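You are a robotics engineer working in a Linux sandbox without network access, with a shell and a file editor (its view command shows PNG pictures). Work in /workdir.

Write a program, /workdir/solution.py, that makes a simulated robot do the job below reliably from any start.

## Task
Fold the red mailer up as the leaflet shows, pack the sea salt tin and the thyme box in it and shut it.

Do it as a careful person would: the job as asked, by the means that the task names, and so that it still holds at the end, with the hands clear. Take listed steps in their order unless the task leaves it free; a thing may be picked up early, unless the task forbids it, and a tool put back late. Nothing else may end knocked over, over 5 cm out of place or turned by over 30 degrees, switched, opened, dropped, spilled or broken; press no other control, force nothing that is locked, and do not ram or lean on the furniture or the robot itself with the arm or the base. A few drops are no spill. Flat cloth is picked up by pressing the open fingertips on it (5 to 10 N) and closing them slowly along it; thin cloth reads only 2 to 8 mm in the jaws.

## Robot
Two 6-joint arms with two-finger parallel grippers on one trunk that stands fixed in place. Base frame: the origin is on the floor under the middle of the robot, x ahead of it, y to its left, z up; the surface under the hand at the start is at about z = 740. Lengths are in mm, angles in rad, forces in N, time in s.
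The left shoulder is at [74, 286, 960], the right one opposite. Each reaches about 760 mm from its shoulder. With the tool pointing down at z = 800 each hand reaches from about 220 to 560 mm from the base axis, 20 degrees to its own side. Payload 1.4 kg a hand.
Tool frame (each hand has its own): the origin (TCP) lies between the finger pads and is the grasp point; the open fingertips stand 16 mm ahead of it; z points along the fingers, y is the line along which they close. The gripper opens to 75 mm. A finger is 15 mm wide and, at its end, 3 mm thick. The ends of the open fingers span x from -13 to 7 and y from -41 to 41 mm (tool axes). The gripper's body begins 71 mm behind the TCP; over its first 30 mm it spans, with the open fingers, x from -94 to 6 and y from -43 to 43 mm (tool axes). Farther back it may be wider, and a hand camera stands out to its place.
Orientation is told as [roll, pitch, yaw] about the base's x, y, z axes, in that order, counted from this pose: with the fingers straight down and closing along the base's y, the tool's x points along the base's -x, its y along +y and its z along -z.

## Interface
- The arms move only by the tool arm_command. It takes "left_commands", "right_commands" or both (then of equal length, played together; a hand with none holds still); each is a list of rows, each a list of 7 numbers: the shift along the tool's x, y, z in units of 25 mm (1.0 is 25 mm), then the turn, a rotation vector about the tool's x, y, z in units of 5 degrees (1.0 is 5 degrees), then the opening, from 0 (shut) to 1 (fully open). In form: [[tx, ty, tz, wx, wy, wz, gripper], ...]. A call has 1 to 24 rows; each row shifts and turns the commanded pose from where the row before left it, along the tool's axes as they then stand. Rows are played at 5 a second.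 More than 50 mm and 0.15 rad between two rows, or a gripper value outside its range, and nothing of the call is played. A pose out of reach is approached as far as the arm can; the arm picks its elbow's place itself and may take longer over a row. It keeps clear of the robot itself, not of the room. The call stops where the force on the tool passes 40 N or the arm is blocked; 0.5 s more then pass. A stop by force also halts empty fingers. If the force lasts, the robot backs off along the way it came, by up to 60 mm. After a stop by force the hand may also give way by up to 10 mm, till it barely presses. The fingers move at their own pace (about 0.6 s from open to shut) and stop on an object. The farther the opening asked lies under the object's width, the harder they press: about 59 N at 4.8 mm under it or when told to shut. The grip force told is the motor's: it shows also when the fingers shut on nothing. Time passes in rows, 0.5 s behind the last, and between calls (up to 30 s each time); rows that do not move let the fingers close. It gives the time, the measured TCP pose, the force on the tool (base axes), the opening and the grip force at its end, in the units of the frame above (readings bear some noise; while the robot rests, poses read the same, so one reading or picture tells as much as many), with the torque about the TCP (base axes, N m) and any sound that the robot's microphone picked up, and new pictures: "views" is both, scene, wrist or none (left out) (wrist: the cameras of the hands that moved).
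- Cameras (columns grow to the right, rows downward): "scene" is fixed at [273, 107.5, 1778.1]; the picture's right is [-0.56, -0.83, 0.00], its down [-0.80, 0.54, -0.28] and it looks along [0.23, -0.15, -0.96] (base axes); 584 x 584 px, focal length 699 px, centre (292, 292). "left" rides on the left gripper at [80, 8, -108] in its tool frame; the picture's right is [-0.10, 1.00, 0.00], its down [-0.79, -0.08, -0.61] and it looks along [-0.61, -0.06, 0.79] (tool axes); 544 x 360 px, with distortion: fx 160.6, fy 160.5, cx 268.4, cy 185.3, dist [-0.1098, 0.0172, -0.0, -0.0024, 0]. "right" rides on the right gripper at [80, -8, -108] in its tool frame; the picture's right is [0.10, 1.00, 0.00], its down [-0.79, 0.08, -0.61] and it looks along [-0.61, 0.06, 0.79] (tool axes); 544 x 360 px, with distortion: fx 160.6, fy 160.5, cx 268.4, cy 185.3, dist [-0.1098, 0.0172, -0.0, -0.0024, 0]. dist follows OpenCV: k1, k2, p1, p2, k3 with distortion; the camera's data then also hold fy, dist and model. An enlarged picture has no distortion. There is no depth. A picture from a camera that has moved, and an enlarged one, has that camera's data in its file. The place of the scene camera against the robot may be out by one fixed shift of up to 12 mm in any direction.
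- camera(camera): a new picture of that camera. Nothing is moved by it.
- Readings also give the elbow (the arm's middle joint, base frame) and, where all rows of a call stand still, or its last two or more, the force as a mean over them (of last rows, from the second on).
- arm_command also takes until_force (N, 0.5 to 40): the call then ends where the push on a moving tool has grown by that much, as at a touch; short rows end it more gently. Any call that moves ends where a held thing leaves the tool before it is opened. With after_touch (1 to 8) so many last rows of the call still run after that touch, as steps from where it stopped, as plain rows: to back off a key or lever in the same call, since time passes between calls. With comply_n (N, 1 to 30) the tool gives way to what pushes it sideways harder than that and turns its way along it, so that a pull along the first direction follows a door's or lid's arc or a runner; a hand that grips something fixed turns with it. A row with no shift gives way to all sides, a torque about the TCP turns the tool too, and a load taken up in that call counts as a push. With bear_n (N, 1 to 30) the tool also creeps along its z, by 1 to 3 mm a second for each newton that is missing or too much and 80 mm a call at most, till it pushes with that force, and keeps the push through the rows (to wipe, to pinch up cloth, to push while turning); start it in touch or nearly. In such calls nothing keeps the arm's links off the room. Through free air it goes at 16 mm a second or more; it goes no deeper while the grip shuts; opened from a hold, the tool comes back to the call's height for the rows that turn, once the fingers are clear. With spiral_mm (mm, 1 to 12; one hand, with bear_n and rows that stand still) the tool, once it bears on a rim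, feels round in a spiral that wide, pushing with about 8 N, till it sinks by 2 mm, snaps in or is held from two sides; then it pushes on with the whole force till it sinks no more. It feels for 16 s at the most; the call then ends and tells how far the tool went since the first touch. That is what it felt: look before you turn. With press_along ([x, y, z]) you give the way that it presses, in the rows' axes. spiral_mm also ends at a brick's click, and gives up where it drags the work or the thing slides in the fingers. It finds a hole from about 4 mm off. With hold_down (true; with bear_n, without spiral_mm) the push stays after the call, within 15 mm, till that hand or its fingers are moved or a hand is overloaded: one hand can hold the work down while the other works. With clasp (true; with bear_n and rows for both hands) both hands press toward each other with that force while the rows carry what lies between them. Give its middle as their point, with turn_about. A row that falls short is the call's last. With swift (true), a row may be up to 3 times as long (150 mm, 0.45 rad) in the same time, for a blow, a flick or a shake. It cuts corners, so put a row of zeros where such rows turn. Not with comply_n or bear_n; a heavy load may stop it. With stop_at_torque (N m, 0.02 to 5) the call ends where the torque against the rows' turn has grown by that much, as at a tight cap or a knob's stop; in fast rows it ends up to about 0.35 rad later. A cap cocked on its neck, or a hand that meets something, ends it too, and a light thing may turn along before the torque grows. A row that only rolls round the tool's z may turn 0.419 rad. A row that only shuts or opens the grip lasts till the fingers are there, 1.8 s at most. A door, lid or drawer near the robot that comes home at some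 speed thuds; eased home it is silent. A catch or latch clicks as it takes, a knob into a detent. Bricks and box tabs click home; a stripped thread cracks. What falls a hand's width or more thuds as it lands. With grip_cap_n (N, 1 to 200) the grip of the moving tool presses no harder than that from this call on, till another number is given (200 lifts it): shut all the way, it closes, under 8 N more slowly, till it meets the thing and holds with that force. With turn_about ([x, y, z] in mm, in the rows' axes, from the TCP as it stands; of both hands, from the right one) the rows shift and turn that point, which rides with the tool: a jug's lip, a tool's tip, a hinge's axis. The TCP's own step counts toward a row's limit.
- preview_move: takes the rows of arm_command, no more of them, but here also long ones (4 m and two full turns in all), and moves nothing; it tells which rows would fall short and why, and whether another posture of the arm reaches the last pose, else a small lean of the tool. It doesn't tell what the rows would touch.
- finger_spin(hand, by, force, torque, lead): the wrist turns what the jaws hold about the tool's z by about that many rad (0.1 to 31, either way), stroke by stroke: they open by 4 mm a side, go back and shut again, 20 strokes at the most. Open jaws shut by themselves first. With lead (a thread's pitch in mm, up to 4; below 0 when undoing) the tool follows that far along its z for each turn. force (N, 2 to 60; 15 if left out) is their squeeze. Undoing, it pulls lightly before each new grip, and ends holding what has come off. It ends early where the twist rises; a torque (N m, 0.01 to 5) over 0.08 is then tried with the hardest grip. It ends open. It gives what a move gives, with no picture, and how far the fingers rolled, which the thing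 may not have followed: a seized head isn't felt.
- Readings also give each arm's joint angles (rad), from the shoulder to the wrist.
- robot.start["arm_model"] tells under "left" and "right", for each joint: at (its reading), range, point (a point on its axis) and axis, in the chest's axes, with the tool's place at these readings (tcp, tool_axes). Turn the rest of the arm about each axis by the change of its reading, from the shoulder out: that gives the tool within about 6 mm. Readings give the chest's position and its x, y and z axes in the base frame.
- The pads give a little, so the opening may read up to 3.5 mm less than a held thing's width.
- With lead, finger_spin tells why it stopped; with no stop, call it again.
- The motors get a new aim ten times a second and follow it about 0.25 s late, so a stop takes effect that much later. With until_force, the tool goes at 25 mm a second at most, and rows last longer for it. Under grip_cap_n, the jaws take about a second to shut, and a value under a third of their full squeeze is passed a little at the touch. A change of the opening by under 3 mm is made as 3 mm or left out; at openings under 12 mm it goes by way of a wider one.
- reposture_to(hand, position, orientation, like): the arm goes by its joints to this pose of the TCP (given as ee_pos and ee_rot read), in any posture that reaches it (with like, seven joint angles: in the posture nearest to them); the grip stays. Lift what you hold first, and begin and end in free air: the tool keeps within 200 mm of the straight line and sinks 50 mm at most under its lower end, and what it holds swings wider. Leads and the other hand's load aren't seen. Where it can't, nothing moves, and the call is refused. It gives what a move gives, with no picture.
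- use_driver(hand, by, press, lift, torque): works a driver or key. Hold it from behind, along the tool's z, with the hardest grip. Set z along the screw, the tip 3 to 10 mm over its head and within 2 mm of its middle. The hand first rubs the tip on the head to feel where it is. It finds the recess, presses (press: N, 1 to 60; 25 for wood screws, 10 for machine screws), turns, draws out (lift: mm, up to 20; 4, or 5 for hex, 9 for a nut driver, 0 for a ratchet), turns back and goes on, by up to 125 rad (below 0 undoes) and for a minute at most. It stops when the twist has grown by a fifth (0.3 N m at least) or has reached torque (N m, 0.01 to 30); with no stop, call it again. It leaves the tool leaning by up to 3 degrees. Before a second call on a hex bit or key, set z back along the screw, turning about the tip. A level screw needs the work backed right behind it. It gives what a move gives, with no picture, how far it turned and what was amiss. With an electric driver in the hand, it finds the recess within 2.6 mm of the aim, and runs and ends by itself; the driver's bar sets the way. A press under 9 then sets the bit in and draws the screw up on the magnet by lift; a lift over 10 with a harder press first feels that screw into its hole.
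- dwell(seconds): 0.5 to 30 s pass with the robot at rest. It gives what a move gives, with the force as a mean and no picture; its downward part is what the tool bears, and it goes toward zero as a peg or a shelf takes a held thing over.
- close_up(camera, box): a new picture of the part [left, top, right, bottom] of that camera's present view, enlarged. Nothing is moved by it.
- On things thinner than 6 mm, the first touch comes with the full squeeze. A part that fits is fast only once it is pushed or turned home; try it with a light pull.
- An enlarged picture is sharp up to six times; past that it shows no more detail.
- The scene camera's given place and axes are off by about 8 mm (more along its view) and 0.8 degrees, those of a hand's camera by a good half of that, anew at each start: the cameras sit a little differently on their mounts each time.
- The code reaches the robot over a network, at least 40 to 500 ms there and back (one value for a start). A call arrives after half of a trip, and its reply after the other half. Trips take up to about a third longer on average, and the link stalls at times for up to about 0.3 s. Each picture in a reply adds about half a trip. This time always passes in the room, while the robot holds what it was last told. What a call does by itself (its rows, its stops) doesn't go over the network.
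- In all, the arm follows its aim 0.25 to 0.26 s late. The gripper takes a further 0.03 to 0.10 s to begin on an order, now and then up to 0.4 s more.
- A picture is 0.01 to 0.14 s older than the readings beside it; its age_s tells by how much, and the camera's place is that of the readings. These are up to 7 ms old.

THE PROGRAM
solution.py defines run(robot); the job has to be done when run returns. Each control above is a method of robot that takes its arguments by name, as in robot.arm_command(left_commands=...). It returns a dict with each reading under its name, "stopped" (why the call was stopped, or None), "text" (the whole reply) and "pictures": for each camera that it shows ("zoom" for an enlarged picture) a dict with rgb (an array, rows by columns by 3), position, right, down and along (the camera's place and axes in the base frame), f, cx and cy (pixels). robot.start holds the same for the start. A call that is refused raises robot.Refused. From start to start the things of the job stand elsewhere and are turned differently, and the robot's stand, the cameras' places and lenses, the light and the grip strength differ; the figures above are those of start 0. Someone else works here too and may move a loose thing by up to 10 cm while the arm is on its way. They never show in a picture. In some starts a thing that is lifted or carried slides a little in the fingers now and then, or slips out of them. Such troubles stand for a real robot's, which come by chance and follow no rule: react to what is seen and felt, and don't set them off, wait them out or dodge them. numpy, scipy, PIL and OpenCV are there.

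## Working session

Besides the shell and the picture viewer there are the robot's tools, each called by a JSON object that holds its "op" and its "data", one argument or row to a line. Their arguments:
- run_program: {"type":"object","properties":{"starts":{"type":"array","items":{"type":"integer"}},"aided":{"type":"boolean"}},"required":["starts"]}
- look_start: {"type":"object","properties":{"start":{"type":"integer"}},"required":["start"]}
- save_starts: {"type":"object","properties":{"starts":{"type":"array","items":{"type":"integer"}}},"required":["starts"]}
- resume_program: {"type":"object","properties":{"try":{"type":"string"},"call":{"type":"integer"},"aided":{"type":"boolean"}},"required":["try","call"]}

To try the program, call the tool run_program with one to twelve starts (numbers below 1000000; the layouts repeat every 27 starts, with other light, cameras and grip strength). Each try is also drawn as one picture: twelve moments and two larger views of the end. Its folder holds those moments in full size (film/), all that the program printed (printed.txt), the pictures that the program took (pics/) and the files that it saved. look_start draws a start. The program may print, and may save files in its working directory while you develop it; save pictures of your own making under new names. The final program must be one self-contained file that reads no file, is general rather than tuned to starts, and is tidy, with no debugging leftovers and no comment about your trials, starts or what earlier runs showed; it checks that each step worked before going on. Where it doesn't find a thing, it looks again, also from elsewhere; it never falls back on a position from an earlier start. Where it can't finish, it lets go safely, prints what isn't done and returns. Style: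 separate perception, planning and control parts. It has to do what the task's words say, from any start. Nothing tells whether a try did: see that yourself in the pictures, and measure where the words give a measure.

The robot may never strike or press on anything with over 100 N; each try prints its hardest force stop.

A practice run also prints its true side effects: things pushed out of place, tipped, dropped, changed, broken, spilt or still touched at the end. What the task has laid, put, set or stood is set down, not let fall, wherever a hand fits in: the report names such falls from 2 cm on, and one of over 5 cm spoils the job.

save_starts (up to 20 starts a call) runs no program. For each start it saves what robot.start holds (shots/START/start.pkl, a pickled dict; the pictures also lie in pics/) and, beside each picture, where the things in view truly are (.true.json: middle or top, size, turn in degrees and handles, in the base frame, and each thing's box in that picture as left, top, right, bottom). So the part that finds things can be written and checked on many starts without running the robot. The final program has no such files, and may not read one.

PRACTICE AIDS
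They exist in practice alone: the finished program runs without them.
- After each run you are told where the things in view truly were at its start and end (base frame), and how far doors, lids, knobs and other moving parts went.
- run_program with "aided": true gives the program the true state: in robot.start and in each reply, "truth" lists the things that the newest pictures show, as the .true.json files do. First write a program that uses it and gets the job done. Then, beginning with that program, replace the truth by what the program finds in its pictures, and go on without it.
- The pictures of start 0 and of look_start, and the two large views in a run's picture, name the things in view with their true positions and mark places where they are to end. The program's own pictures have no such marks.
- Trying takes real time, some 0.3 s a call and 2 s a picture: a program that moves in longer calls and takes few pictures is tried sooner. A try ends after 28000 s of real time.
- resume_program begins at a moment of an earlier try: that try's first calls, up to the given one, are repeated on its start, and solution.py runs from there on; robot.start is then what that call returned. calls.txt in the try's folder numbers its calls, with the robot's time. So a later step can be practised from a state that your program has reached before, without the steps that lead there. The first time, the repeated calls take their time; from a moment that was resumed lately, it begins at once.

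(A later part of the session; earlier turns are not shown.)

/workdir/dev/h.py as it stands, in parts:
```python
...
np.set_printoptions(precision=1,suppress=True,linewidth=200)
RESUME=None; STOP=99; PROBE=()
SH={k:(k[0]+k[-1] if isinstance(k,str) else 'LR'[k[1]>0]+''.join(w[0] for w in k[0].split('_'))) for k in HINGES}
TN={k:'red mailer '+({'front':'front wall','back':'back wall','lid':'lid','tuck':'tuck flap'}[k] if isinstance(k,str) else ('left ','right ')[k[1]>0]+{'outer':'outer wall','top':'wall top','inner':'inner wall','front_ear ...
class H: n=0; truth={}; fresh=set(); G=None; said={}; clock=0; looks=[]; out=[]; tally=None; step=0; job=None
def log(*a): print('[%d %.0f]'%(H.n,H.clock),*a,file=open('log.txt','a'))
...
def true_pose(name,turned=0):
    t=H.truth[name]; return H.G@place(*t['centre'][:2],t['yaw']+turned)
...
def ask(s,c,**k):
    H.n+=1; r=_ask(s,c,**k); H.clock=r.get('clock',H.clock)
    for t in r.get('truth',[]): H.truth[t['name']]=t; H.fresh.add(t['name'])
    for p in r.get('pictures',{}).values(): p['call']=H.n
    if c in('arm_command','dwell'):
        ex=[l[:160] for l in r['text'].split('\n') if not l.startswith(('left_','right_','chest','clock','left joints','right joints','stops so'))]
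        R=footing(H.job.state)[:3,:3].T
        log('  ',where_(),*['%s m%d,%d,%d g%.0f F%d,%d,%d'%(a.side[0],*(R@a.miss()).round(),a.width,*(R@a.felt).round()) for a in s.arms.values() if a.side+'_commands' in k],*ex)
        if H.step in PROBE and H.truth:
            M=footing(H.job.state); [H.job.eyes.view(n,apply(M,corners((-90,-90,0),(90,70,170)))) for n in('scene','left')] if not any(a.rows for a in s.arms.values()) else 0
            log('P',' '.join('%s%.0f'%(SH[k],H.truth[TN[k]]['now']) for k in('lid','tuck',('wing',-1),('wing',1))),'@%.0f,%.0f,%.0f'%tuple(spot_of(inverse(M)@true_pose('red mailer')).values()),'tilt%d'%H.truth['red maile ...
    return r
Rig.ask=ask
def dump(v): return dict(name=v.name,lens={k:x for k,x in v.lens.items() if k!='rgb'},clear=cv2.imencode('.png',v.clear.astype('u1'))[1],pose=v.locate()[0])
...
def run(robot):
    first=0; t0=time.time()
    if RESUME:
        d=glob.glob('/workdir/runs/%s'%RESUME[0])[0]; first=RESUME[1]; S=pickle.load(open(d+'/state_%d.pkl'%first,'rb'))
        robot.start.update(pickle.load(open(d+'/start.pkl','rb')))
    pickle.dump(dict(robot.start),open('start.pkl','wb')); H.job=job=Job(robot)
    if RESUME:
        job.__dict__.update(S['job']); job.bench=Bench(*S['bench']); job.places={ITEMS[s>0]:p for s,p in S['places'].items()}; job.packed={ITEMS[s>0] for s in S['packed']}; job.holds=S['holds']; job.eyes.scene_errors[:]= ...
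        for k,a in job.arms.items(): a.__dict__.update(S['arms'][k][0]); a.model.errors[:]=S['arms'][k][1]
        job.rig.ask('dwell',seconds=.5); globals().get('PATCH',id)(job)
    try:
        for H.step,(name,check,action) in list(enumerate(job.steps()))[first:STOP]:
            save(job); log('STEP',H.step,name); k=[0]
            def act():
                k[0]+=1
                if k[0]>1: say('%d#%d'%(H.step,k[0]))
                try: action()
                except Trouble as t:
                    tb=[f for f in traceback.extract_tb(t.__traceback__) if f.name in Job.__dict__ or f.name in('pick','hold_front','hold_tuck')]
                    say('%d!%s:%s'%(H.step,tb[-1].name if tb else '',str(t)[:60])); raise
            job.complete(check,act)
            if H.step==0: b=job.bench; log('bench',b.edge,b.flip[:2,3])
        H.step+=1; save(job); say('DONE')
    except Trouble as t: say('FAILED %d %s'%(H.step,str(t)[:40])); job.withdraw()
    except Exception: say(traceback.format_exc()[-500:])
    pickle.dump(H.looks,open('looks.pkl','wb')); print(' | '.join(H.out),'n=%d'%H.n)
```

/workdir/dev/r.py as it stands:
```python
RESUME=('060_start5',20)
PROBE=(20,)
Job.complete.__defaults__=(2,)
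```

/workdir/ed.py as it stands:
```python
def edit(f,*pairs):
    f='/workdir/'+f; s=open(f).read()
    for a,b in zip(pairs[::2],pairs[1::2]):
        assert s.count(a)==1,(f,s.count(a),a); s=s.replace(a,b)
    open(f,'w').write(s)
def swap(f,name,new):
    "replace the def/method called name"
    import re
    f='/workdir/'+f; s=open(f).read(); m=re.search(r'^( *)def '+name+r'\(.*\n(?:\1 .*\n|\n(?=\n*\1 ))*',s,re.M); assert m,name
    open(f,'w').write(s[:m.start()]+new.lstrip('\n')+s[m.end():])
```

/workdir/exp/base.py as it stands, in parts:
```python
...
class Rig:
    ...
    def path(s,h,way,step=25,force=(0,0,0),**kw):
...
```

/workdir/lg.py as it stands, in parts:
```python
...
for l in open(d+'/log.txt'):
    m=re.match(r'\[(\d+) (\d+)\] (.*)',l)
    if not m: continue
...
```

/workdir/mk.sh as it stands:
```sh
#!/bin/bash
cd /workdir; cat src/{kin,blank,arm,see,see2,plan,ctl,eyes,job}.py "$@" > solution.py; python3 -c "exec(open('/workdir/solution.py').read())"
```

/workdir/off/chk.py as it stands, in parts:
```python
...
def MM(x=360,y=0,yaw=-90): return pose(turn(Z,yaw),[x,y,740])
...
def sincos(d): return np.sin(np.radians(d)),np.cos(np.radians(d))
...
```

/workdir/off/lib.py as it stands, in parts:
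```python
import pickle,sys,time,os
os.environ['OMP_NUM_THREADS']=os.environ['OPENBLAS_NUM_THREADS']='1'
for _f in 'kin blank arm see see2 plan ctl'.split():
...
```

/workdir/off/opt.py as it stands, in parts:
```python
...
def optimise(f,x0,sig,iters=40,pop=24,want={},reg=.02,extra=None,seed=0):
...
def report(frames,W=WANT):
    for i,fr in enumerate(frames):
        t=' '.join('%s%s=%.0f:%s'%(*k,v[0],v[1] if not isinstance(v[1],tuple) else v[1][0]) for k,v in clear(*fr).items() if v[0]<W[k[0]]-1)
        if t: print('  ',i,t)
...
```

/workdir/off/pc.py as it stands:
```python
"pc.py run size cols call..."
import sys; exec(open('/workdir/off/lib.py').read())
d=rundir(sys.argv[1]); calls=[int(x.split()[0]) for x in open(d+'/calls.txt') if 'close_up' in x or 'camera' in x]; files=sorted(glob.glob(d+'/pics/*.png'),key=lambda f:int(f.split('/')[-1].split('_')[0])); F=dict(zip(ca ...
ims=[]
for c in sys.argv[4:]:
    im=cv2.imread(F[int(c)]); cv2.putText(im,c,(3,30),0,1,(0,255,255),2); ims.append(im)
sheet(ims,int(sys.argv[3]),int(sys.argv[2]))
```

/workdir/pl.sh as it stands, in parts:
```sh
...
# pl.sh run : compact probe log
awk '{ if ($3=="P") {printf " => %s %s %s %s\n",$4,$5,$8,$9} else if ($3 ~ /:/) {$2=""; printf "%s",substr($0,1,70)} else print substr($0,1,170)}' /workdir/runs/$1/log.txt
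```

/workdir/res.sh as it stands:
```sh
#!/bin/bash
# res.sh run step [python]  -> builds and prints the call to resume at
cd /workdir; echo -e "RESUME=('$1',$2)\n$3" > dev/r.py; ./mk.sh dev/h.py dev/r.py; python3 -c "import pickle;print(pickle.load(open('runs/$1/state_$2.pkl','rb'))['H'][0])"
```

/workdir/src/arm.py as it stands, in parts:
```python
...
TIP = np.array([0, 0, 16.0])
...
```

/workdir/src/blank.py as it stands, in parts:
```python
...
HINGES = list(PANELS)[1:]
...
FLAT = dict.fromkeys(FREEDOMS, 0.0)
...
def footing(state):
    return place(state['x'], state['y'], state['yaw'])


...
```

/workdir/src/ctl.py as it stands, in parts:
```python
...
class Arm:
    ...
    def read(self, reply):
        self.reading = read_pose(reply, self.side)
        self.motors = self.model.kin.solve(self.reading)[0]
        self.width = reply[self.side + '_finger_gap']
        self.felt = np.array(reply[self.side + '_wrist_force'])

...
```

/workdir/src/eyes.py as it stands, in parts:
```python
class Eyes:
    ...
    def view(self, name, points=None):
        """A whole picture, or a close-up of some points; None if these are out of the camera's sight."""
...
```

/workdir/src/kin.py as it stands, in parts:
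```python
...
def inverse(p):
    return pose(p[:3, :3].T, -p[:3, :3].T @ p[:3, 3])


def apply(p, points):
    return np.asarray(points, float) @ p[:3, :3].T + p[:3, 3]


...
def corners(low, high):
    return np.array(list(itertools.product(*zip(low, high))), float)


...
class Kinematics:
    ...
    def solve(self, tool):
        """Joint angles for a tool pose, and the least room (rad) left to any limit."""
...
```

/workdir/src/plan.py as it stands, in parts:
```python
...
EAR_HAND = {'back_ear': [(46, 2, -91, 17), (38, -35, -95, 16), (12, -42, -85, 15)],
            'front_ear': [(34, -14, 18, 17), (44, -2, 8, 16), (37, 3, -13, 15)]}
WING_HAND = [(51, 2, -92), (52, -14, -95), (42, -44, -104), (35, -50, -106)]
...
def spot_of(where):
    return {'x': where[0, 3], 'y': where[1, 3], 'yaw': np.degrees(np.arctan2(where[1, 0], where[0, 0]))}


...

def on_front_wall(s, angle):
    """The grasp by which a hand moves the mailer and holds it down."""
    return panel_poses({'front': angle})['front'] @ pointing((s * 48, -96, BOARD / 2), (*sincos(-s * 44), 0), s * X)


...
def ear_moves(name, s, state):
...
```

```bash
cd /workdir && sed -n 1,60p off/chk.py; cat off/opt.py
```

```text
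import sys,pickle,numpy as np,cv2
exec(open('/workdir/src/kin.py').read()); exec(open('/workdir/src/blank.py').read())
np.set_printoptions(precision=2,suppress=True,linewidth=200)
am=pickle.load(open('/workdir/shots/0/start.pkl','rb'))['arm_model']
K={h:Kinematics(am[h],np.array([0,0,960.])) for h in('left','right')}
def box(lo,hi,d=12):
    g=[np.linspace(a,b,max(2,int((b-a)/d)+1)) for a,b in zip(lo,hi)]
    P=np.stack(np.meshgrid(*g,indexing='ij'),-1).reshape(-1,3)
    return P[(np.isclose(P,lo)|np.isclose(P,hi)).any(1)]
def finger():
    P=[]
    for z in np.arange(16,-55,-5.):
        xb=np.interp(-z,[-16,0,25,40,48],[-4,-16,-45,-65,-92]); t=np.interp(16-z,[0,35,60,70],[2.5,9,24,26])
        for x in np.linspace(xb,6,int((6-xb)/7)+2): P+=[(x,0,z),(x,t,z)]
    return np.array(P)
FING=finger()
BODY=np.vstack([box((-94,-43,-101),(6,43,-71)),[(-44+32*np.cos(a),32*np.sin(a),z) for a in np.arange(0,6.28,.5) for z in range(-100,-200,-14)]])
CAM=np.vstack([box((0,-12,-135),(60,12,-120)),box((60,-26,-138),(104,26,-96))])
def hand_parts(T,gap):
    f=FING+[0,gap/2,0]
    return dict(f1=apply(T,f),f2=apply(T,f*[1,-1,1]),body=apply(T,BODY),cam=apply(T,CAM))
def arm_spheres(h,T):
    q,room=K[h].solve(T); _,p,a=K[h].chain(q); S=[]
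    for A,B,r in((p[1],p[2],42),(p[2],p[3],38),(p[3],p[4],42)):
        S+=[(*(A+(B-A)*t),r) for t in np.linspace(0,1,int(np.linalg.norm(B-A)/25)+2)]
    return np.array(S),q,room
def poly_dist(P,poly):
    a=poly; b=np.roll(poly,-1,0); d=b-a; w=P[:,None,:2]-a
    t=np.clip((w*d).sum(2)/(d*d).sum(1),0,1); e=np.linalg.norm(w-t[...,None]*d,axis=2).min(1)
    c=((a[:,1]>P[:,None,1])!=(b[:,1]>P[:,None,1]))&(w[...,0]<d[:,0]*w[...,1]/np.where(d[:,1]==0,1e-9,d[:,1]))
    e[c.sum(1)%2==1]=0
    return np.hypot(e,P[:,2]-1.5)-1.5
def card_dist(P,M,ang,skip=()):
    ps=panel_poses(ang); best=(1e9,None)
    for n,pn in PANELS.items():
        if n in skip: continue
        d=poly_dist(apply(inverse(M@ps[n]),P),pn[3]).min()
        if d<best[0]: best=(d,n)
    return best
def tool(tip,z,x,at=(0,0,16)):
    z=unit(z); x=unit(np.array(x,float)-z*(z@np.array(x,float))); R=np.stack([x,np.cross(z,x),z],1)
    return pose(R,np.array(tip,float)-R@np.array(at,float))
def MM(x=360,y=0,yaw=-90): return pose(turn(Z,yaw),[x,y,740])
def check(h,T,gap,M,ang,skip=()):
    S,q,room=arm_spheres(h,T); H=hand_parts(T,gap); rest=np.vstack([H['body'],H['cam']]); F=np.vstack([H['f1'],H['f2']])
    tab=min(rest[:,2].min(),(S[:,2]-S[:,3]).min())-740
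    A=np.vstack([np.c_[rest,np.zeros(len(rest))],S[12:]])
    plate=(np.linalg.norm(np.maximum(0,np.c_[A[:,0]-158,abs(A[:,2]-904)-11,abs(A[:,1])-400]),axis=1)-A[:,3]).min()
    plate=plate_dist(h,T,gap,S)
    return dict(room=room,q=q,tab=tab,ftab=F[:,2].min()-740,plate=plate,body=card_dist(rest,M,ang),fing=card_dist(F,M,ang,skip))
def fmt(c): return 'room %.2f tab %.0f ftab %.0f plate %.0f body %.0f %s fing %.0f %s q %s'%(c['room'],c['tab'],c['ftab'],c['plate'],*c['body'],*c['fing'],c['q'])
def arms_dist(TL,gl,TR,gr):
    A=[]
    for h,T,g in(('left',TL,gl),('right',TR,gr)):
        P=np.vstack(list(hand_parts(T,g).values())); A.append(np.vstack([np.c_[P,np.zeros(len(P))],arm_spheres(h,T)[0]]))
    from scipy.spatial.distance import cdist
    return (cdist(A[0][:,:3],A[1][:,:3])-A[0][:,3:]-A[1][:,3]).min()
def draw(M,ang,hands,eye=(-500,-250,450),size=420,span=520):
    from scipy.spatial import ConvexHull
    c=M[:3,3]+[0,0,80]; al=-unit(eye); rt=unit(np.cross(al,Z)); dn=np.cross(al,rt); R=np.stack([rt,dn,al],1)
"pose optimiser. frames: (M, angles, {s:(T in mailer frame,gap,skip)})"
exec(open('/workdir/off/chk.py').read())
from scipy.spatial import ConvexHull
from scipy.spatial.distance import cdist
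def planes(P):
    E=ConvexHull(P).equations; return E[np.unique(E.round(3),axis=0,return_index=True)[1]]
def fpiece(zs): return np.array([(x,y,z) for z in zs for x in(np.interp(-z,[-16,0,25,40,48],[-4,-16,-45,-65,-92]),6) for y in(0,np.interp(16-z,[0,35,60,70],[2.5,9,24,26]))])
FP=[planes(fpiece(z)) for z in((16,-20),(-20,-40),(-40,-48,-70))]
RP=[planes(box((-94,-43,-101),(6,43,-71),200)),planes(BODY[-104:]),planes(box((0,-12,-135),(60,12,-120),200)),planes(box((60,-26,-138),(104,26,-96),200))]
def sd(P,Es): return np.min([(P@E[:,:3].T+E[:,3]).max(1) for E in Es],0)
def hand_sd(P,T,gap):
    Q=apply(inverse(T),P); F=Q.copy(); F[:,1]=abs(F[:,1])-gap/2
    return sd(F,FP),sd(Q,RP)
def grid(poly):
    g=[(u,v) for u in np.arange(poly[:,0].min()+5,poly[:,0].max(),14) for v in np.arange(poly[:,1].min()+5,poly[:,1].max(),14) if cv2.pointPolygonTest(poly.astype('f4'),(u,v),False)>0]
    g+=[p for a,b in zip(poly,np.roll(poly,-1,0)) for p in np.linspace(a,b,int(np.linalg.norm(b-a)/8)+1,endpoint=False)]
    return np.c_[g,np.full(len(g),1.5)]
GR={n:grid(p[3]) for n,p in PANELS.items()}; _c={}
def cardpts(ang):
    k=str(ang)
    if k not in _c: ps=panel_poses(ang); _c[k]=np.vstack([apply(ps[n],GR[n]) for n in GR])
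    return _c[k]
NM=[n for n in GR for _ in GR[n]]; NI=np.array([list(GR).index(n) for n in NM])
COARSE=np.vstack([fpiece((16,-20,-48)),fpiece((16,-20,-48))*[1,-1,1],box((-94,-43,-101),(6,43,-71),28),BODY[-104::3],box((60,-26,-138),(104,26,-96),40)])
WANT=dict(room=45,tab=20,plate=28,body=18,fing=7,arms=65)
def clear(M,ang,hands):
    P=cardpts(ang); out={}; S={}
    for s,(T,gap,skip) in hands.items():
        h='left' if s<0 else 'right'; c='LR'[s>0]; f,b=hand_sd(P,T,gap); f[np.isin(NI,[list(GR).index(n) for n in ['floor',*skip] if n!='tip'])]=99
        if 'tip' in skip: f=f+np.maximum(0,12-.3*np.maximum(0,np.linalg.norm(P-apply(T,[0,0,16]),axis=1)-15))
        S[s],q,room=arm_spheres(h,M@T); rg=K[h].range
        out['room',c]=(room*100,np.minimum(q-rg[:,0],rg[:,1]-q).argmin()+1); out['fing',c]=(f.min(),NM[f.argmin()]); out['body',c]=(b.min(),NM[b.argmin()])
        W=apply(M@T,COARSE[24:]); A=np.vstack([np.c_[W,np.zeros(len(W))],S[s][12:]])
        out['tab',c]=((A[:,2]-A[:,3]).min()-740,'')
        out['plate',c]=(plate_dist(h,M@T,gap,S[s]),'')
    if len(hands)==2:
        d=(cdist(S[-1][:,:3],S[1][:,:3])-S[-1][:,3:]-S[1][:,3]).min()
        for s in S:
            A=np.vstack([np.c_[apply(M@hands[s][0],COARSE),np.zeros(len(COARSE))],S[s][12:]])
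            d=min(d,(np.minimum(*hand_sd(A[:,:3],M@hands[-s][0],hands[-s][1]))-A[:,3]).min())
        out['arms','']=(d,'')
    return out
def optimise(f,x0,sig,iters=40,pop=24,want={},reg=.02,extra=None,seed=0):
    W={**WANT,**want}; x0=np.array(x0,float); sig=np.array(sig,float)*np.ones(len(x0)); rng=np.random.default_rng(seed)
    def cost(x): return sum((max(0,W[k[0]]-v[0])/max(12,W[k[0]]*.6))**2 for fr in f(x) for k,v in clear(*fr).items())+reg*(((x-x0)/sig)**2).mean()+(extra(x) if extra else 0)
    m=np.zeros(len(x0)); C=np.eye(len(x0)); best=(cost(x0),x0); w=np.log(pop/3+.5)-np.log(np.arange(1,pop//3+1)); w/=w.sum()
    for it in range(iters):
        D=rng.multivariate_normal(m,C,pop); c=np.array([cost(x0+d*sig) for d in D]); o=c.argsort()[:len(w)]
        if c[o[0]]<best[0]: best=(c[o[0]],x0+D[o[0]]*sig)
        E=D[o]-m; C=.8*C+.2*(E.T*w)@E; m=w@D[o]
    x=best[1].round(); print('cost %.2f'%best[0],x.astype(int).tolist()); report(f(x),W); return x
def report(frames,W=WANT):
    for i,fr in enumerate(frames):
        t=' '.join('%s%s=%.0f:%s'%(*k,v[0],v[1] if not isinstance(v[1],tuple) else v[1][0]) for k,v in clear(*fr).items() if v[0]<W[k[0]]-1)
        if t: print('  ',i,t)
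def show(frames,eyes=((-500,-150,350),(-1,0,500))):
    ims=[draw(M,ang,[('left' if s<0 else 'right',M@T,g) for s,(T,g,_) in hands.items()],e,size=360,span=430) for M,ang,hands in frames for e in eyes]; sheet(ims,'/workdir/pics/m.png',min(4,len(ims)))
def tilted(tip,du,dv,heading,at=(0,0,16)):
    R=rotvec(np.radians([-dv,du,0]))@turn(Z,heading+180)@TOOL_DOWN
    return pose(R,np.array(tip,float)-R@np.array(at,float))
def mir(s,tip,du,dv,heading,at=(0,0,16)):
    return tilted((s*tip[0],tip[1],tip[2]),s*du,dv,90+s*(heading-90),(at[0],s*at[1],at[2]))
```

```bash
cd /workdir && cat > /tmp/t.py <<'E'
C={}; exec(open('/workdir/off/opt.py').read(),C); exec(open('/workdir/off/lib.py').read())
st={**FLAT,'x':400,'y':0,'yaw':-90,'front':89,'back':86,('wing',1):-10,('back_ear',1):-14,('inner',1):20,('inner',-1):20}
M=footing(st); mv=ear_moves('back_ear',1,st); fr=[]
L=[(m,-14) for m in mv['approach']]+[(m,a) for S,A in zip(mv['stages'],[range(-20,41,15),(55,70,85),(100,115),(130,145)]) for m,a in zip(S,A)]+[(m,85) for m in mv['release'][2:]]
for k,(m,a) in enumerate(L):
    o=[]
    for b in (86,74):
        A={**st,'back':b,('back_ear',1):a}; P=C['cardpts'](A); f,bd=C['hand_sd'](P,m.goal,0); d=np.minimum(f,bd); o+=['%s %.0f'%(n[0] if isinstance(n,tuple) else n,d[[x==n for x in C['NM']]].min()) for n in(('wing',1),('back_ear',1),'back','lid')]+['|']
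    q,r=C['K']['right'].solve(M@m.goal); print(a,apply(m.goal,TIP).round(),*o,'room %.2f'%r)
    if k in(2,6,10,14): fr.append((M,{**st,('back_ear',1):a},{1:(m.goal,0,[])}))
C['show'](fr,((-300,-500,150),(-1,0,500)))
E
python3 /tmp/t.py
```

```text
-14 [154.  85.  95.] wing 26 back_ear 53 back 73 lid 60 | wing 23 back_ear 56 back 75 lid 59 | room 0.51
-14 [154.  85.  25.] wing 45 back_ear 18 back 53 lid 80 | wing 43 back_ear 17 back 53 lid 79 | room 0.68
-14 [114.  85.  17.] wing 16 back_ear 14 back 25 lid 51 | wing 14 back_ear 5 back 23 lid 52 | room 0.73
-20 [119.  73.  17.] wing 19 back_ear -2 back 25 lid 54 | wing 17 back_ear -3 back 26 lid 55 | room 0.73
-5 [122.  63.  17.] wing 21 back_ear -1 back 28 lid 56 | wing 20 back_ear -1 back 28 lid 58 | room 0.73
10 [123.  53.  17.] wing 22 back_ear 0 back 29 lid 55 | wing 21 back_ear -2 back 29 lid 58 | room 0.77
25 [122.  43.  17.] wing 19 back_ear 0 back 29 lid 54 | wing 21 back_ear -2 back 28 lid 56 | room 0.83
40 [117.  34.  16.] wing 18 back_ear 1 back 27 lid 52 | wing 22 back_ear -1 back 28 lid 55 | room 0.90
55 [111.  27.  16.] wing 19 back_ear 1 back 28 lid 50 | wing 22 back_ear 0 back 33 lid 49 | room 0.78
70 [103.  21.  16.] wing 16 back_ear 3 back 32 lid 42 | wing 31 back_ear 1 back 34 lid 46 | room 0.63
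85 [93. 18. 16.] wing 14 back_ear 3 back 34 lid 35 | wing 32 back_ear 2 back 34 lid 46 | room 0.62
100 [83. 17. 16.] wing 14 back_ear 4 back 33 lid 24 | wing 34 back_ear 4 back 33 lid 37 | room 0.64
115 [73. 18. 15.] wing 13 back_ear 3 back 29 lid 14 | wing 33 back_ear 4 back 29 lid 35 | room 0.68
130 [64. 23. 15.] wing 11 back_ear 3 back 25 lid 10 | wing 31 back_ear 5 back 26 lid 32 | room 0.75
145 [57. 29. 15.] wing 6 back_ear 3 back 19 lid 6 | wing 27 back_ear 5 back 22 lid 27 | room 0.82
85 [90. 17. 16.] wing 13 back_ear 1 back 34 lid 31 | wing 33 back_ear -1 back 34 lid 43 | room 0.62
85 [108.  25.  16.] wing 17 back_ear 13 back 29 lid 47 | wing 23 back_ear 14 back 33 lid 46 | room 0.72
85 [168.  25.  46.] wing 63 back_ear 56 back 68 lid 85 | wing 61 back_ear 57 back 69 lid 83 | room 0.72
```

View /workdir/pics/m.png

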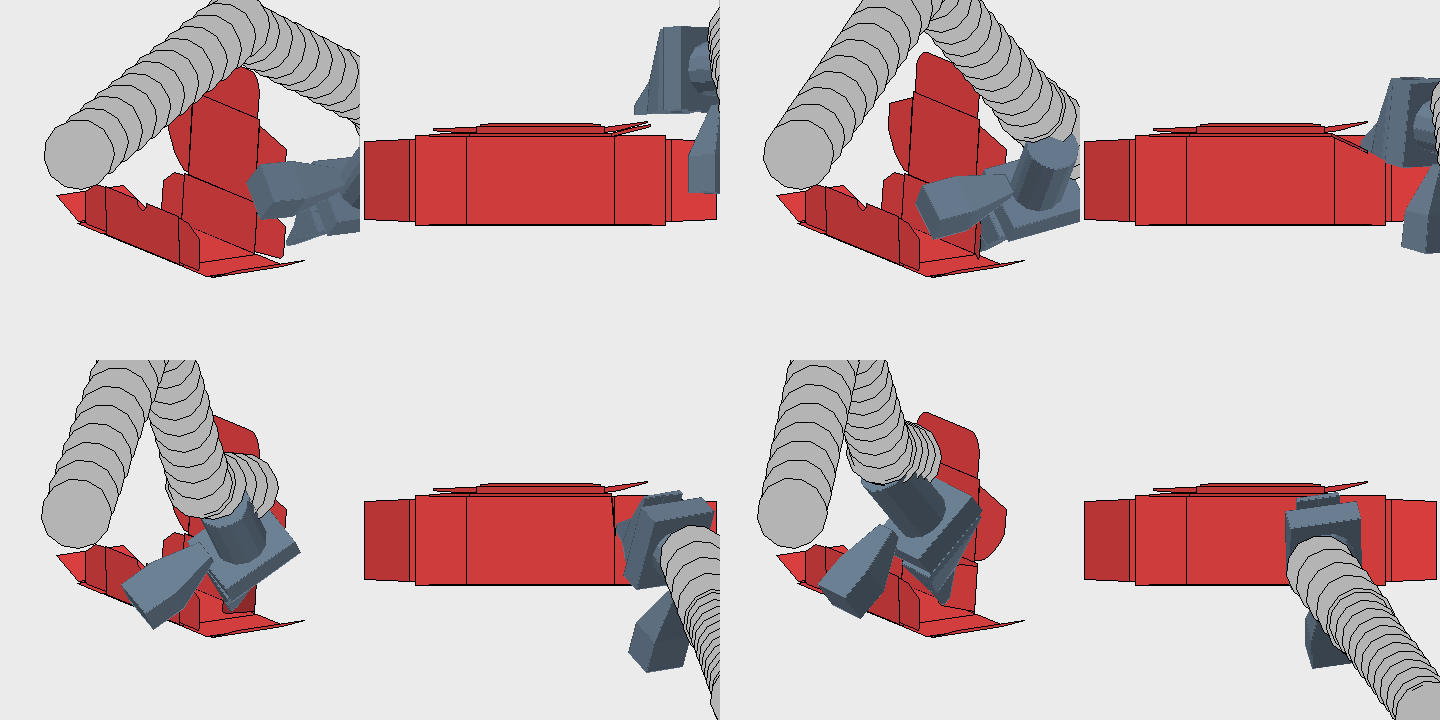

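```bash
cd /workdir && cat > /tmp/e.py <<'E'
import sys; sys.path.insert(0,'/workdir')
from ed import *
s=open('dev/h.py').read()
a=s.index("        if H.step in PROBE"); b=s.index("    return r\nRig.ask=ask")
s=s[:a]+'''        if H.step in PROBE and H.truth and not any(a.rows for a in s.arms.values()):
            M=footing(H.job.state); [H.job.eyes.view(n,apply(M,corners((-170,-90,0),(170,90,170)))) for n in CAMS]; o=[]
            for k in HINGES:
                t=H.truth.get(TN[k],{}).get('now',0)
                if abs(t-H.probed.get(k,0))>1.9: H.probed[k]=t; o.append('%s%.0f'%(SH[k],t))
            E=spot_of(inverse(M)@true_pose('red mailer'))
            log('P',*o,'@%.0f,%.0f,%.0f'%tuple(E.values()) if max(map(abs,E.values()))>3.5 else '','T%d'%H.truth['red mailer']['tilt'] if H.truth['red mailer']['tilt']>1 else '')
'''+s[b:]
s=s.replace("RESUME=None; STOP=99; PROBE=()","RESUME=None; STOP=99; PROBE=(); CAMS=('scene',)").replace("class H: n=0;","class H: probed={}; n=0;")
open('dev/h.py','w').write(s)
E
python3 /tmp/e.py; cat > pl.py <<'E'
#!/usr/bin/env python3
"pl.py run from to : one-line probe log (steps or calls)"
import sys,re,glob
d=sorted(glob.glob('/workdir/runs/'+(sys.argv[1] if '_' in sys.argv[1] else '*_start'+sys.argv[1])))[-1]; s=-1; lo,hi=map(int,sys.argv[2:4]); o=''
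for l in open(d+'/log.txt'):
    m=re.match(r'\[(\d+) (\d+)\] (.*)',l)
    if not m: continue
    n,t=int(m[1]),m[3]
    if t.startswith('STEP'): s=int(t.split()[1]); t='\nS%d'%s
    if not (lo<=s<=hi if hi<30 else lo<=n<=hi) or 'hold_' in t and len(sys.argv)<5: continue
    if t.startswith('  '): t='; '+('%d'%n if len(sys.argv)>4 else '')+re.sub(r' F[-\d,]+| g0|^\w+|(?<= )[lr] m','',t.strip())[:60]
    elif t.startswith('LOOK'): t=' LOOK'
    elif t.startswith('P'): t=' '+' '.join(t.split()[1:])
    o+=t
print(o)
E
chmod +x pl.py; ./res.sh 063_start4 9 "PROBE=(9,11);CAMS=('left','scene');STOP=12\nJob.complete.__defaults__=(1,)\n_pt=Worker.push_through\ndef pt(j,s,st,w,sec): _pt(j,s,[[m] for S in st for m in S] if H.step==9 else st,99 if H.step==9 else w,sec)\nWorker.push_through=pt"
```

```text
197
```

{"op": "resume_program", "data": {
  "try": "063_start4",
  "call": 197,
  "aided": true
}}

```text
start 4: the program ran to its end; ended at 497 s after 237 calls; force stops 0; side effects: none; picture: runs/064_start4/film.png
truly, at the start (base frame, mm): red mailer middle [416.0, 174.0, 741.0], turned -148.0 degrees; sea salt tin middle [316.0, 347.0, 749.0], turned 97.0 degrees; red mailer inside top [419.0, 170.0, 743.0], turned -148.0 degrees; thyme box middle [511.0, -260.0, 749.0], turned -115.0 degrees; grooved side middle [410.0, -455.0, 764.0], turned -90.0 degrees; grooved side middle [340.0, -455.0, 764.0], turned 90.0 degrees; carved tile middle [500.0, -440.0, 748.0], turned -96.0 degrees; carved tile middle [500.0, -520.0, 748.0], turned -86.0 degrees; red mailer front wall middle [372.0, 244.0, 741.0], turned to 0.0 degrees (shut 90.0, open 0.0); red mailer right front ear middle [282.0, 185.0, 741.0], turned to -0.0 degrees (shut 90.0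, open 0.0); red mailer right outer wall middle [316.0, 110.0, 741.0], turned to -0.0 degrees (shut 90.0, open 0.0); carved tile middle [580.0, -480.0, 748.0], turned -88.0 degrees; red mailer right wall top middle [287.0, 92.0, 741.0], turned to 0.0 degrees (shut 90.0, open 0.0); red mailer left front ear middle [464.0, 300.0, 741.0], turned to -0.0 degrees (shut 90.0, open 0.0); red mailer right inner wall middle [259.0, 74.0, 741.0], turned to 0.0 degrees (shut 90.0, open 0.0); red mailer left outer wall middle [517.0, 238.0, 741.0], turned to -0.0 degrees (shut 90.0, open 0.0)
truly, at the end (base frame, mm): red mailer middle [405.0, 14.0, 741.0], turned -89.0 degrees; sea salt tin middle [316.0, 347.0, 749.0], turned 97.0 degrees; red mailer inside top [409.0, 14.0, 743.0], turned -89.0 degrees; thyme box middle [512.0, -260.0, 749.0], turned -115.0 degrees; red mailer right lid wing middle [472.0, -85.0, 853.0], turned to 8.5 degrees (shut 90.0, open 0.0); red mailer right wall top middle [406.0, -113.0, 793.0], turned to 32.3 degrees (shut 90.0, open 0.0); red mailer left inner wall middle [403.0, 198.0, 752.0], turned to 19.2 degrees (shut 90.0, open 0.0); red mailer left lid wing middle [477.0, 113.0, 852.0], turned to -10.5 degrees (shut 90.0, open 0.0); red mailer right inner wall middle [406.0, -86.0, 809.0], turned to 70.9 degrees (shut 90.0, open 0.0); red mailer left wall top middle [403.0, 166.0, 742.0], turned to -0.2 degrees (shut 90.0, open 0.0); red mailer right outer wall middle [406.0, -94.0, 766.0], turned to 51.5 degrees (shut 90.0, open 0.0); red mailer left back ear middle [467.0, 121.0, 769.0], turned to -15.6 degrees (shut 90.0, open 0.0); red mailer right back ear middle [440.0, -75.0, 774.0], turned to 79.7 degrees (shut 90.0, open 0.0);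 red mailer left outer wall middle [404.0, 133.0, 742.0], turned to 0.5 degrees (shut 90.0, open 0.0); red mailer right front ear middle [375.0, -73.0, 772.0], turned to 87.7 degrees (shut 90.0, open 0.0); red mailer left front ear middle [346.0, 121.0, 770.0], turned to -9.4 degrees (shut 90.0, open 0.0)
truly, parts that move: red mailer front wall turns from 90 (shut) to 0 (open) degrees: 0 at the start, 0 to 145.9 on the way, 87.2 at the end; red mailer right front ear turns from 90 (shut) to 0 (open) degrees: -0 at the start, -21.8 to 148.9 on the way, 87.7 at the end; red mailer right outer wall turns from 90 (shut) to 0 (open) degrees: -0 at the start, -0.2 to 90.5 on the way, 51.5 at the end; red mailer right wall top turns from 90 (shut) to 0 (open) degrees: 0 at the start, -0.2 to 60.9 on the way, 32.3 at the end; red mailer left front ear turns from 90 (shut) to 0 (open) degrees: -0 at the start, -21.8 to -0 on the way, -9.4 at the end; red mailer right inner wall turns from 90 (shut) to 0 (open) degrees: 0 at the start, 0 to 122.4 on the way, 70.9 at the end; red mailer left outer wall turns from 90 (shut) to 0 (open) degrees: -0 at the start, -0.1 to 2.1 on the way, 0.5 at the end; red mailer left wall top turns from 90 (shut) to 0 (open) degrees: 0 at the start, -0.2 to 0.2 on the way, -0.2 at the end
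FAILED 11 it does not hold n=434
```

```bash
cd /workdir && ./pl.py 064_start4 235 440 n
```

```text
; 235:4 1,-3,0 ; 238:4 0,0,-2 ; 241:5 2,2,1 ; 244:5 2,1,-1 Rbe-8; 247:5 2,-4,1 Rbe8; 250:5 3,-3,0 Rbe21; 253:5 2,-6,-1 bk88 Rbe34; 256:5 0,-6,-1 Rbe53; 259:5 1,-5,-2 Rbe69; 262:5 3,1,0 Rbe78; 265:5 19,7,-2 bk90 Rbe63 Rw3; 268:5 17,5,-2 bk80 Rbe94 Rw7 @-5,4,3; 271:5 0,0,2 bk78 Rbe113 @-5,4,3; 274:5 1,-2,1 Rbe129 @-5,4,3; 277:5 @-5,4,3; 280:6 2,2,1 Rbe77 @-5,4,2; 283:7 0,10,-1 @-4,4,2 LOOK
S10; 289:4 38,0,10; 290:4 1,-3,0; 291:5 1,-3,0; 292:5 0,1,1; 293:5 2,-4,0; 294:5 2,-4,-1; 295:5 3,-4,-1; 296:5 3,-5,-2; 297:5; 298:6 1,3,0; 299:7 2,1,0 LOOK
S11; 303:4 2,-1,-2 bk92 Rfe88; 306:4 1,-3,1 bk88; 309:10 1,-3,0 ; 312:10 2,3,1 ; 315:10 1,0,0 ; 318:11 0,-2,-1 ; 321:12 -1,1,4 Ro78 Rt8 Ri36 Rbe86; 324:12 -1,0,3 ; 327:13 2,-4,-1 g9 bk80 Ro39 Rt1 Ri21 Rbe77; 330:13 1,3,0 g9 ; 333:13 -1,2,0 g9 ; 336:14 -5,-4,3 g40 bk78 Ro90 Rt4 Ri24 Rfe90 Rbe90; 339:14 -2,0,3 g40 ; 342:14 -4,2,5 g31 Ro86 Rt52 Ri81; 345:14 -2,2,2 g31 Ri86; 348:14 Ri94; 351:17 6,-4,-3 g48 Ro89 Rt48 Ri108; 354:17 3,-1,-3 g48 ; 357:17 1,-2,-3 g48 Ri105; 360:18 -3,0,-2 g28 Ri113; 363:19 4,-5,-4 g8 ft90 Rt57 Ri122; 366:23 3,-4,-3 g9 Rt59 Ri120; 369:23 3,-6,-3 g9 ; 372:23 3,-7,-3 g9 ; 375:23 3,-8,-4 g9 ; 378:23 0,0,0 g9 ; 381:23 4,-4,2 g9 bk80; 384:23 4,-5,-3 g9 ; 387:23 4,-6,-4 g9 ; 390:23 1,1,-1 g8 ; 393:23 4,-4,-3 g9 ; 396:23 4,-5,-3 g9 ; 399:23 4,-6,-4 g9 ; 402:25 1,3,1 g9 ; 405:26 -2,4,1 g40 Rt51 Ri110; 408:28 -1,-3,-2 Ro51 Rt36 Ri79 Rfe88 Rbe79; 411:28 -1,0,0 ; 414:29 -8,-4,-3 Ro64 Rt30 Ri86 Rbe111; 417:31 5,8,-3 Rt32 LOOK## FAILED 11 it does not hold; 423:11 2,4,2 g20 Ri71 Rbe80; 426:14 0,-6,-2 ; 429:11 2,5,3 g22 ft87; 432:14 -2,2,-1 Ro52
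```

```bash
cd /workdir && python3 off/pc.py 064_start4 520 3 263 266 272 264 267 273
```

```text
(no output)
```

View /workdir/pics/m.png

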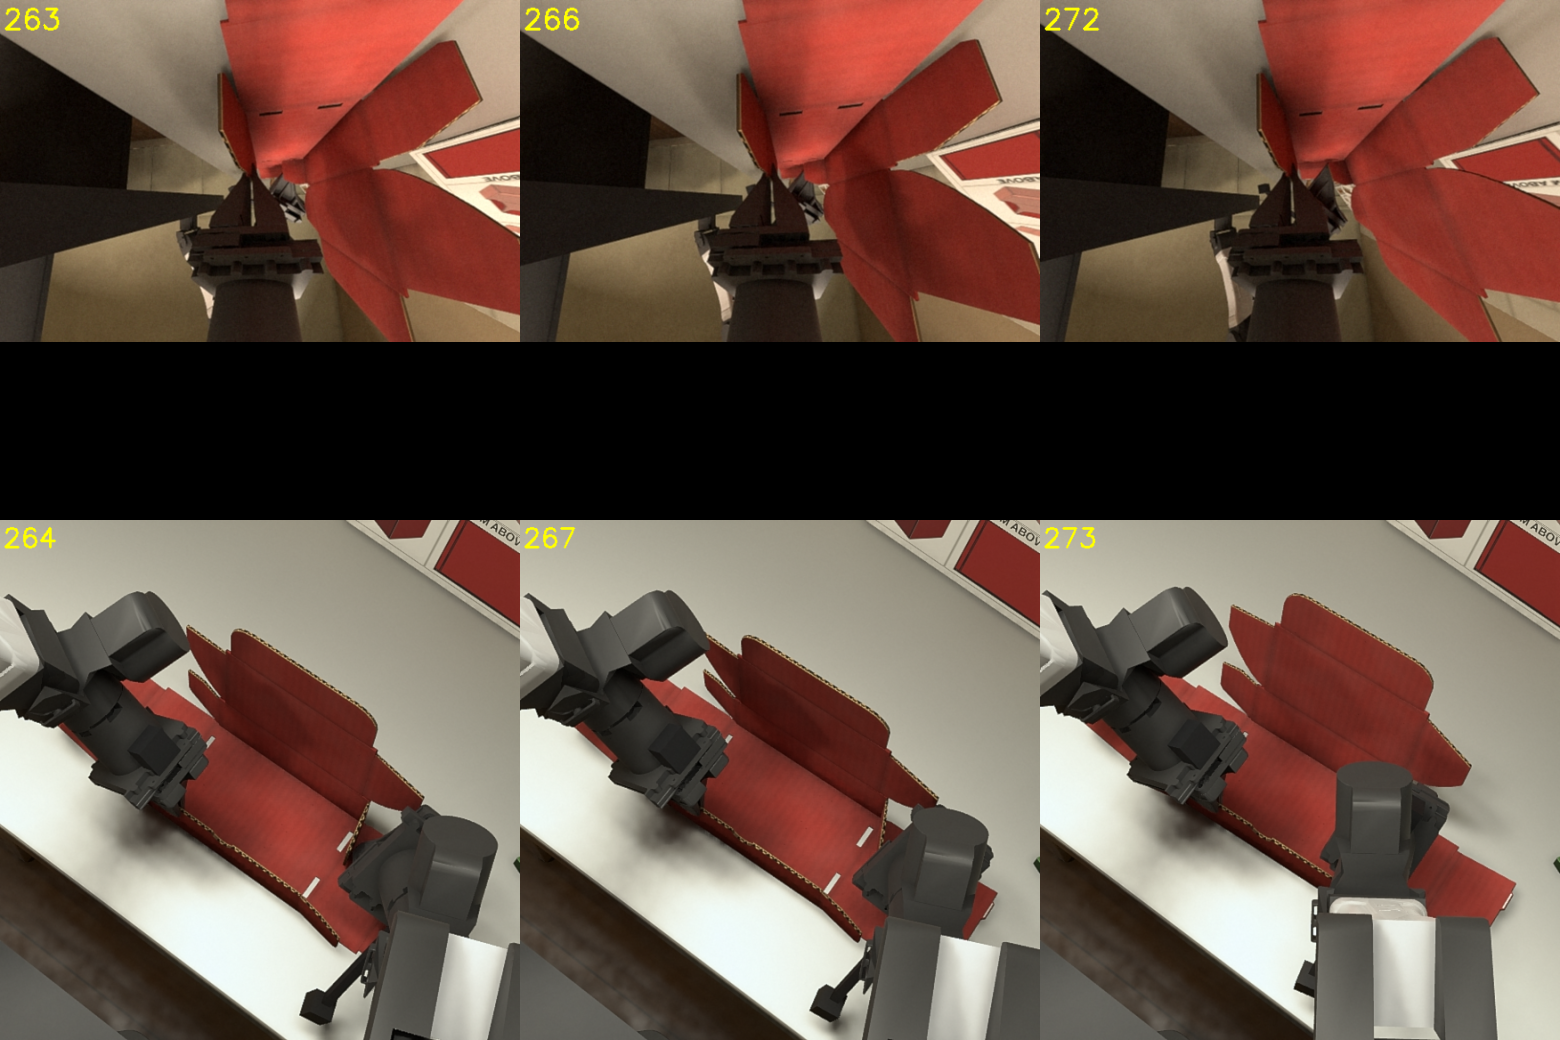

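```bash
cd /workdir
sed -i 's/^RP=\[planes(box((-94,-43,-101),(6,43,-71),200)),/RP=[planes(box((-98,-52,-76),(8,52,-51),200)),planes(box((-94,-43,-101),(6,43,-71),200)),/' off/opt.py
sed -i 's/^BODY=np.vstack(\[box((-94,-43,-101),(6,43,-71)),/BODY=np.vstack([box((-98,-52,-76),(8,52,-51)),box((-94,-43,-101),(6,43,-71)),/' off/chk.py
cat > /tmp/t.py <<'E'
import os; os.environ['OMP_NUM_THREADS']=os.environ['OPENBLAS_NUM_THREADS']='1'
L={}; exec(open('/workdir/off/lib.py').read(),L); exec(open('/workdir/off/opt.py').read())
KN=[0,50,100,160]
def f(x):
    R=x.reshape(4,3); fr=[]
    for a in(-35,0,25,50,75,100,130,160):
        le=L['lookup'](a,KN,R); s,c=sincos(a); r=34 if a>-30 else 40
        T=L['tilted'](1,85+r*c+5*s,55-r*s+5*c,16,*le)
        A={'front':89,'back':90 if a<110 else 85,('wing',1):0 if a>60 else -12,('back_ear',1):max(a,-12),('inner',1):20,('inner',-1):20,('front_ear',1):-10}
        fr.append((MM(400,(-45,30)[len(fr)%2]),A,{1:(T,0,['tip']),**({-1:(L['on_front_wall'](-1,89.5),3,['front',('front_ear',-1)])} if a>120 else {})}))
    return fr
x0=np.array([46,2,-91, 40,-25,-94, 27,-38,-91, 10,-43,-85.]); report(f(x0))
optimise(f,x0,[8,8,15]*4,iters=30,want=dict(body=24,room=35),extra=lambda x:2e-5*(np.diff(x.reshape(4,3),axis=0)**2).sum())
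E
time python3 /tmp/t.py; ./lg.py 063_start16 277 292 full | cut -c1-170 | tail -9;  ./lg.py 063_start3 244 256 full | cut -c1-170 | tail -6
```

```text
   0 bodyR=15:wing
   1 bodyR=5:inner
   2 bodyR=3:wing
   3 bodyR=1:wing
   4 fingR=-3:wing bodyR=-11:wing
   5 fingR=-1:wing bodyR=-3:wing
   6 bodyR=2:wing
   7 fingR=0:lid bodyR=-4:wing arms=43:
cost 9.82 [39, -1, -124, 30, -39, -118, 29, -43, -129, 13, -48, -95]
   0 bodyR=17:wing
   1 bodyR=11:inner
   2 bodyR=6:wing
   3 bodyR=11:inner
   4 bodyR=9:wing
   5 bodyR=8:wing
   6 bodyR=8:front_ear tabR=19: bodyL=21:front_ear
   7 bodyR=6:wing tabR=7: bodyL=21:front_ear arms=55:
285 roll_side:14 r m-3,-12,-6 g40 F1,-1,-3
286 roll_side:14 r m0,-10,-6 g40 F-1,0,-4
287 roll_side:14 r m-2,-8,9 g33 F6,-7,14
288 roll_side:14 r m-5,-8,8 g31 F7,-10,18
289 roll_side:14
290 roll_side:17 r m-1,0,36 g49 F6,-12,30
291 roll_side:17 r m-11,17,41 g48 F0,-1,1 stopped in row 1 (right hand): the force on the tool passed its limit at 43 N (the readings are from after the stop); the comman
291 ## 11!roll_side:stopped in row 1 (right hand): the force on the tool passed
292 withdraw:11 r m1,0,1 g68 F1,1,-3
252 roll_side:23 r m0,-2,3 g8 F0,-2,16
253 roll_side:23 r m-1,-2,3 g8 F-1,-4,22
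254 roll_side:23 r m1,-6,-1 g8 F0,-3,26
255 roll_side:23 r m2,-4,-14 g12 F1,-2,3 stopped in row 3 (right hand): the force on the tool passed its limit at 44 N (the readings are from after the stop); the command
255 ## 11!roll_side:stopped in row 3 (right hand): the force on the tool passed
256 withdraw:11 r m-1,5,2 g32 F1,1,-4
real	0m10.280s
user	0m10.138s
sys	0m0.060s
```

```bash
cd /workdir && cat > /tmp/t.py <<'E'
import os,sys; os.environ['OMP_NUM_THREADS']=os.environ['OPENBLAS_NUM_THREADS']='1'
L={}; exec(open('/workdir/off/lib.py').read(),L); exec(open('/workdir/off/opt.py').read())
KN=[0,50,100,160]; YAW=float(sys.argv[1])
def f(x):
    R=x.reshape(4,3); fr=[]
    for a in(-35,0,25,50,75,100,130,160):
        le=L['lookup'](a,KN,R); s,c=sincos(a); r=35 if a>-30 else 40
        T=L['tilted'](1,85+r*c+5*s,55-r*s+5*c,17,*le)
        A={'front':89,'back':90 if a<110 else 85,('wing',1):0 if a>60 else -12,('back_ear',1):max(a,-12),('inner',1):20,('inner',-1):20,('front_ear',1):-10}
        fr.append((MM(400,(-45,30)[len(fr)%2],YAW),A,{1:(T,0,['tip']),**({-1:(L['on_front_wall'](-1,89.5),3,['front',('front_ear',-1)])} if a>120 else {})}))
    return fr
for x0 in([35,2,-160, 30,-20,-160, 20,-28,-155, 10,-35,-135.],[40,0,-145, 35,-25,-150, 25,-35,-140, 12,-45,-100.]):
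    optimise(f,np.array(x0),[8,8,12]*4,iters=50,want=dict(body=22,room=28,arms=50),extra=lambda x:2e-5*(np.diff(x.reshape(4,3),axis=0)**2).sum())
E
python3 /tmp/t.py -90 > /tmp/a & python3 /tmp/t.py -78 > /tmp/b; wait; cat /tmp/a /tmp/b
```

```text
cost 5.10 [35, 20, -187, 15, -38, -148, 32, -45, -124, 5, -47, -94]
   0 roomR=23:4 tabR=18:
   1 bodyR=17:inner tabR=18:
   2 bodyR=14:wing
   3 fingR=4:back_ear bodyR=16:inner
   4 bodyR=14:inner
   5 bodyR=11:front_ear
   6 bodyR=9:front_ear tabR=17:
   7 bodyR=6:lid tabR=14: arms=38:
cost 5.06 [34, 20, -189, 15, -38, -144, 33, -44, -124, 6, -47, -87]
   0 roomR=24:4
   1 roomR=26:6 bodyR=18:inner
   2 fingR=6:back_ear bodyR=13:wing
   3 fingR=4:back_ear bodyR=16:wing
   4 bodyR=14:inner
   5 bodyR=10:wing
   6 bodyR=10:wing tabR=16:
   7 bodyR=5:wing tabR=15: arms=36:
cost 6.29 [34, 12, -197, 16, -41, -141, 35, -42, -124, 5, -49, -92]
   0 roomR=17:4 bodyR=17:inner
   1 bodyR=12:wing
   2 fingR=6:back_ear bodyR=12:inner
   3 fingR=5:back_ear bodyR=19:inner
   4 bodyR=14:inner
   5 bodyR=8:wing
   6 bodyR=10:lid tabR=17:
   7 bodyR=9:wing tabR=9: arms=41:
cost 6.88 [40, -3, -121, 22, -41, -133, 32, -43, -126, 6, -48, -93]
   0 bodyR=19:inner
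   1 bodyR=11:inner
   2 bodyR=6:wing
   3 bodyR=15:inner
   4 bodyR=13:wing
   5 bodyR=9:wing
   6 bodyR=9:front_ear tabR=18:
   7 bodyR=7:wing tabR=11: arms=45:
```

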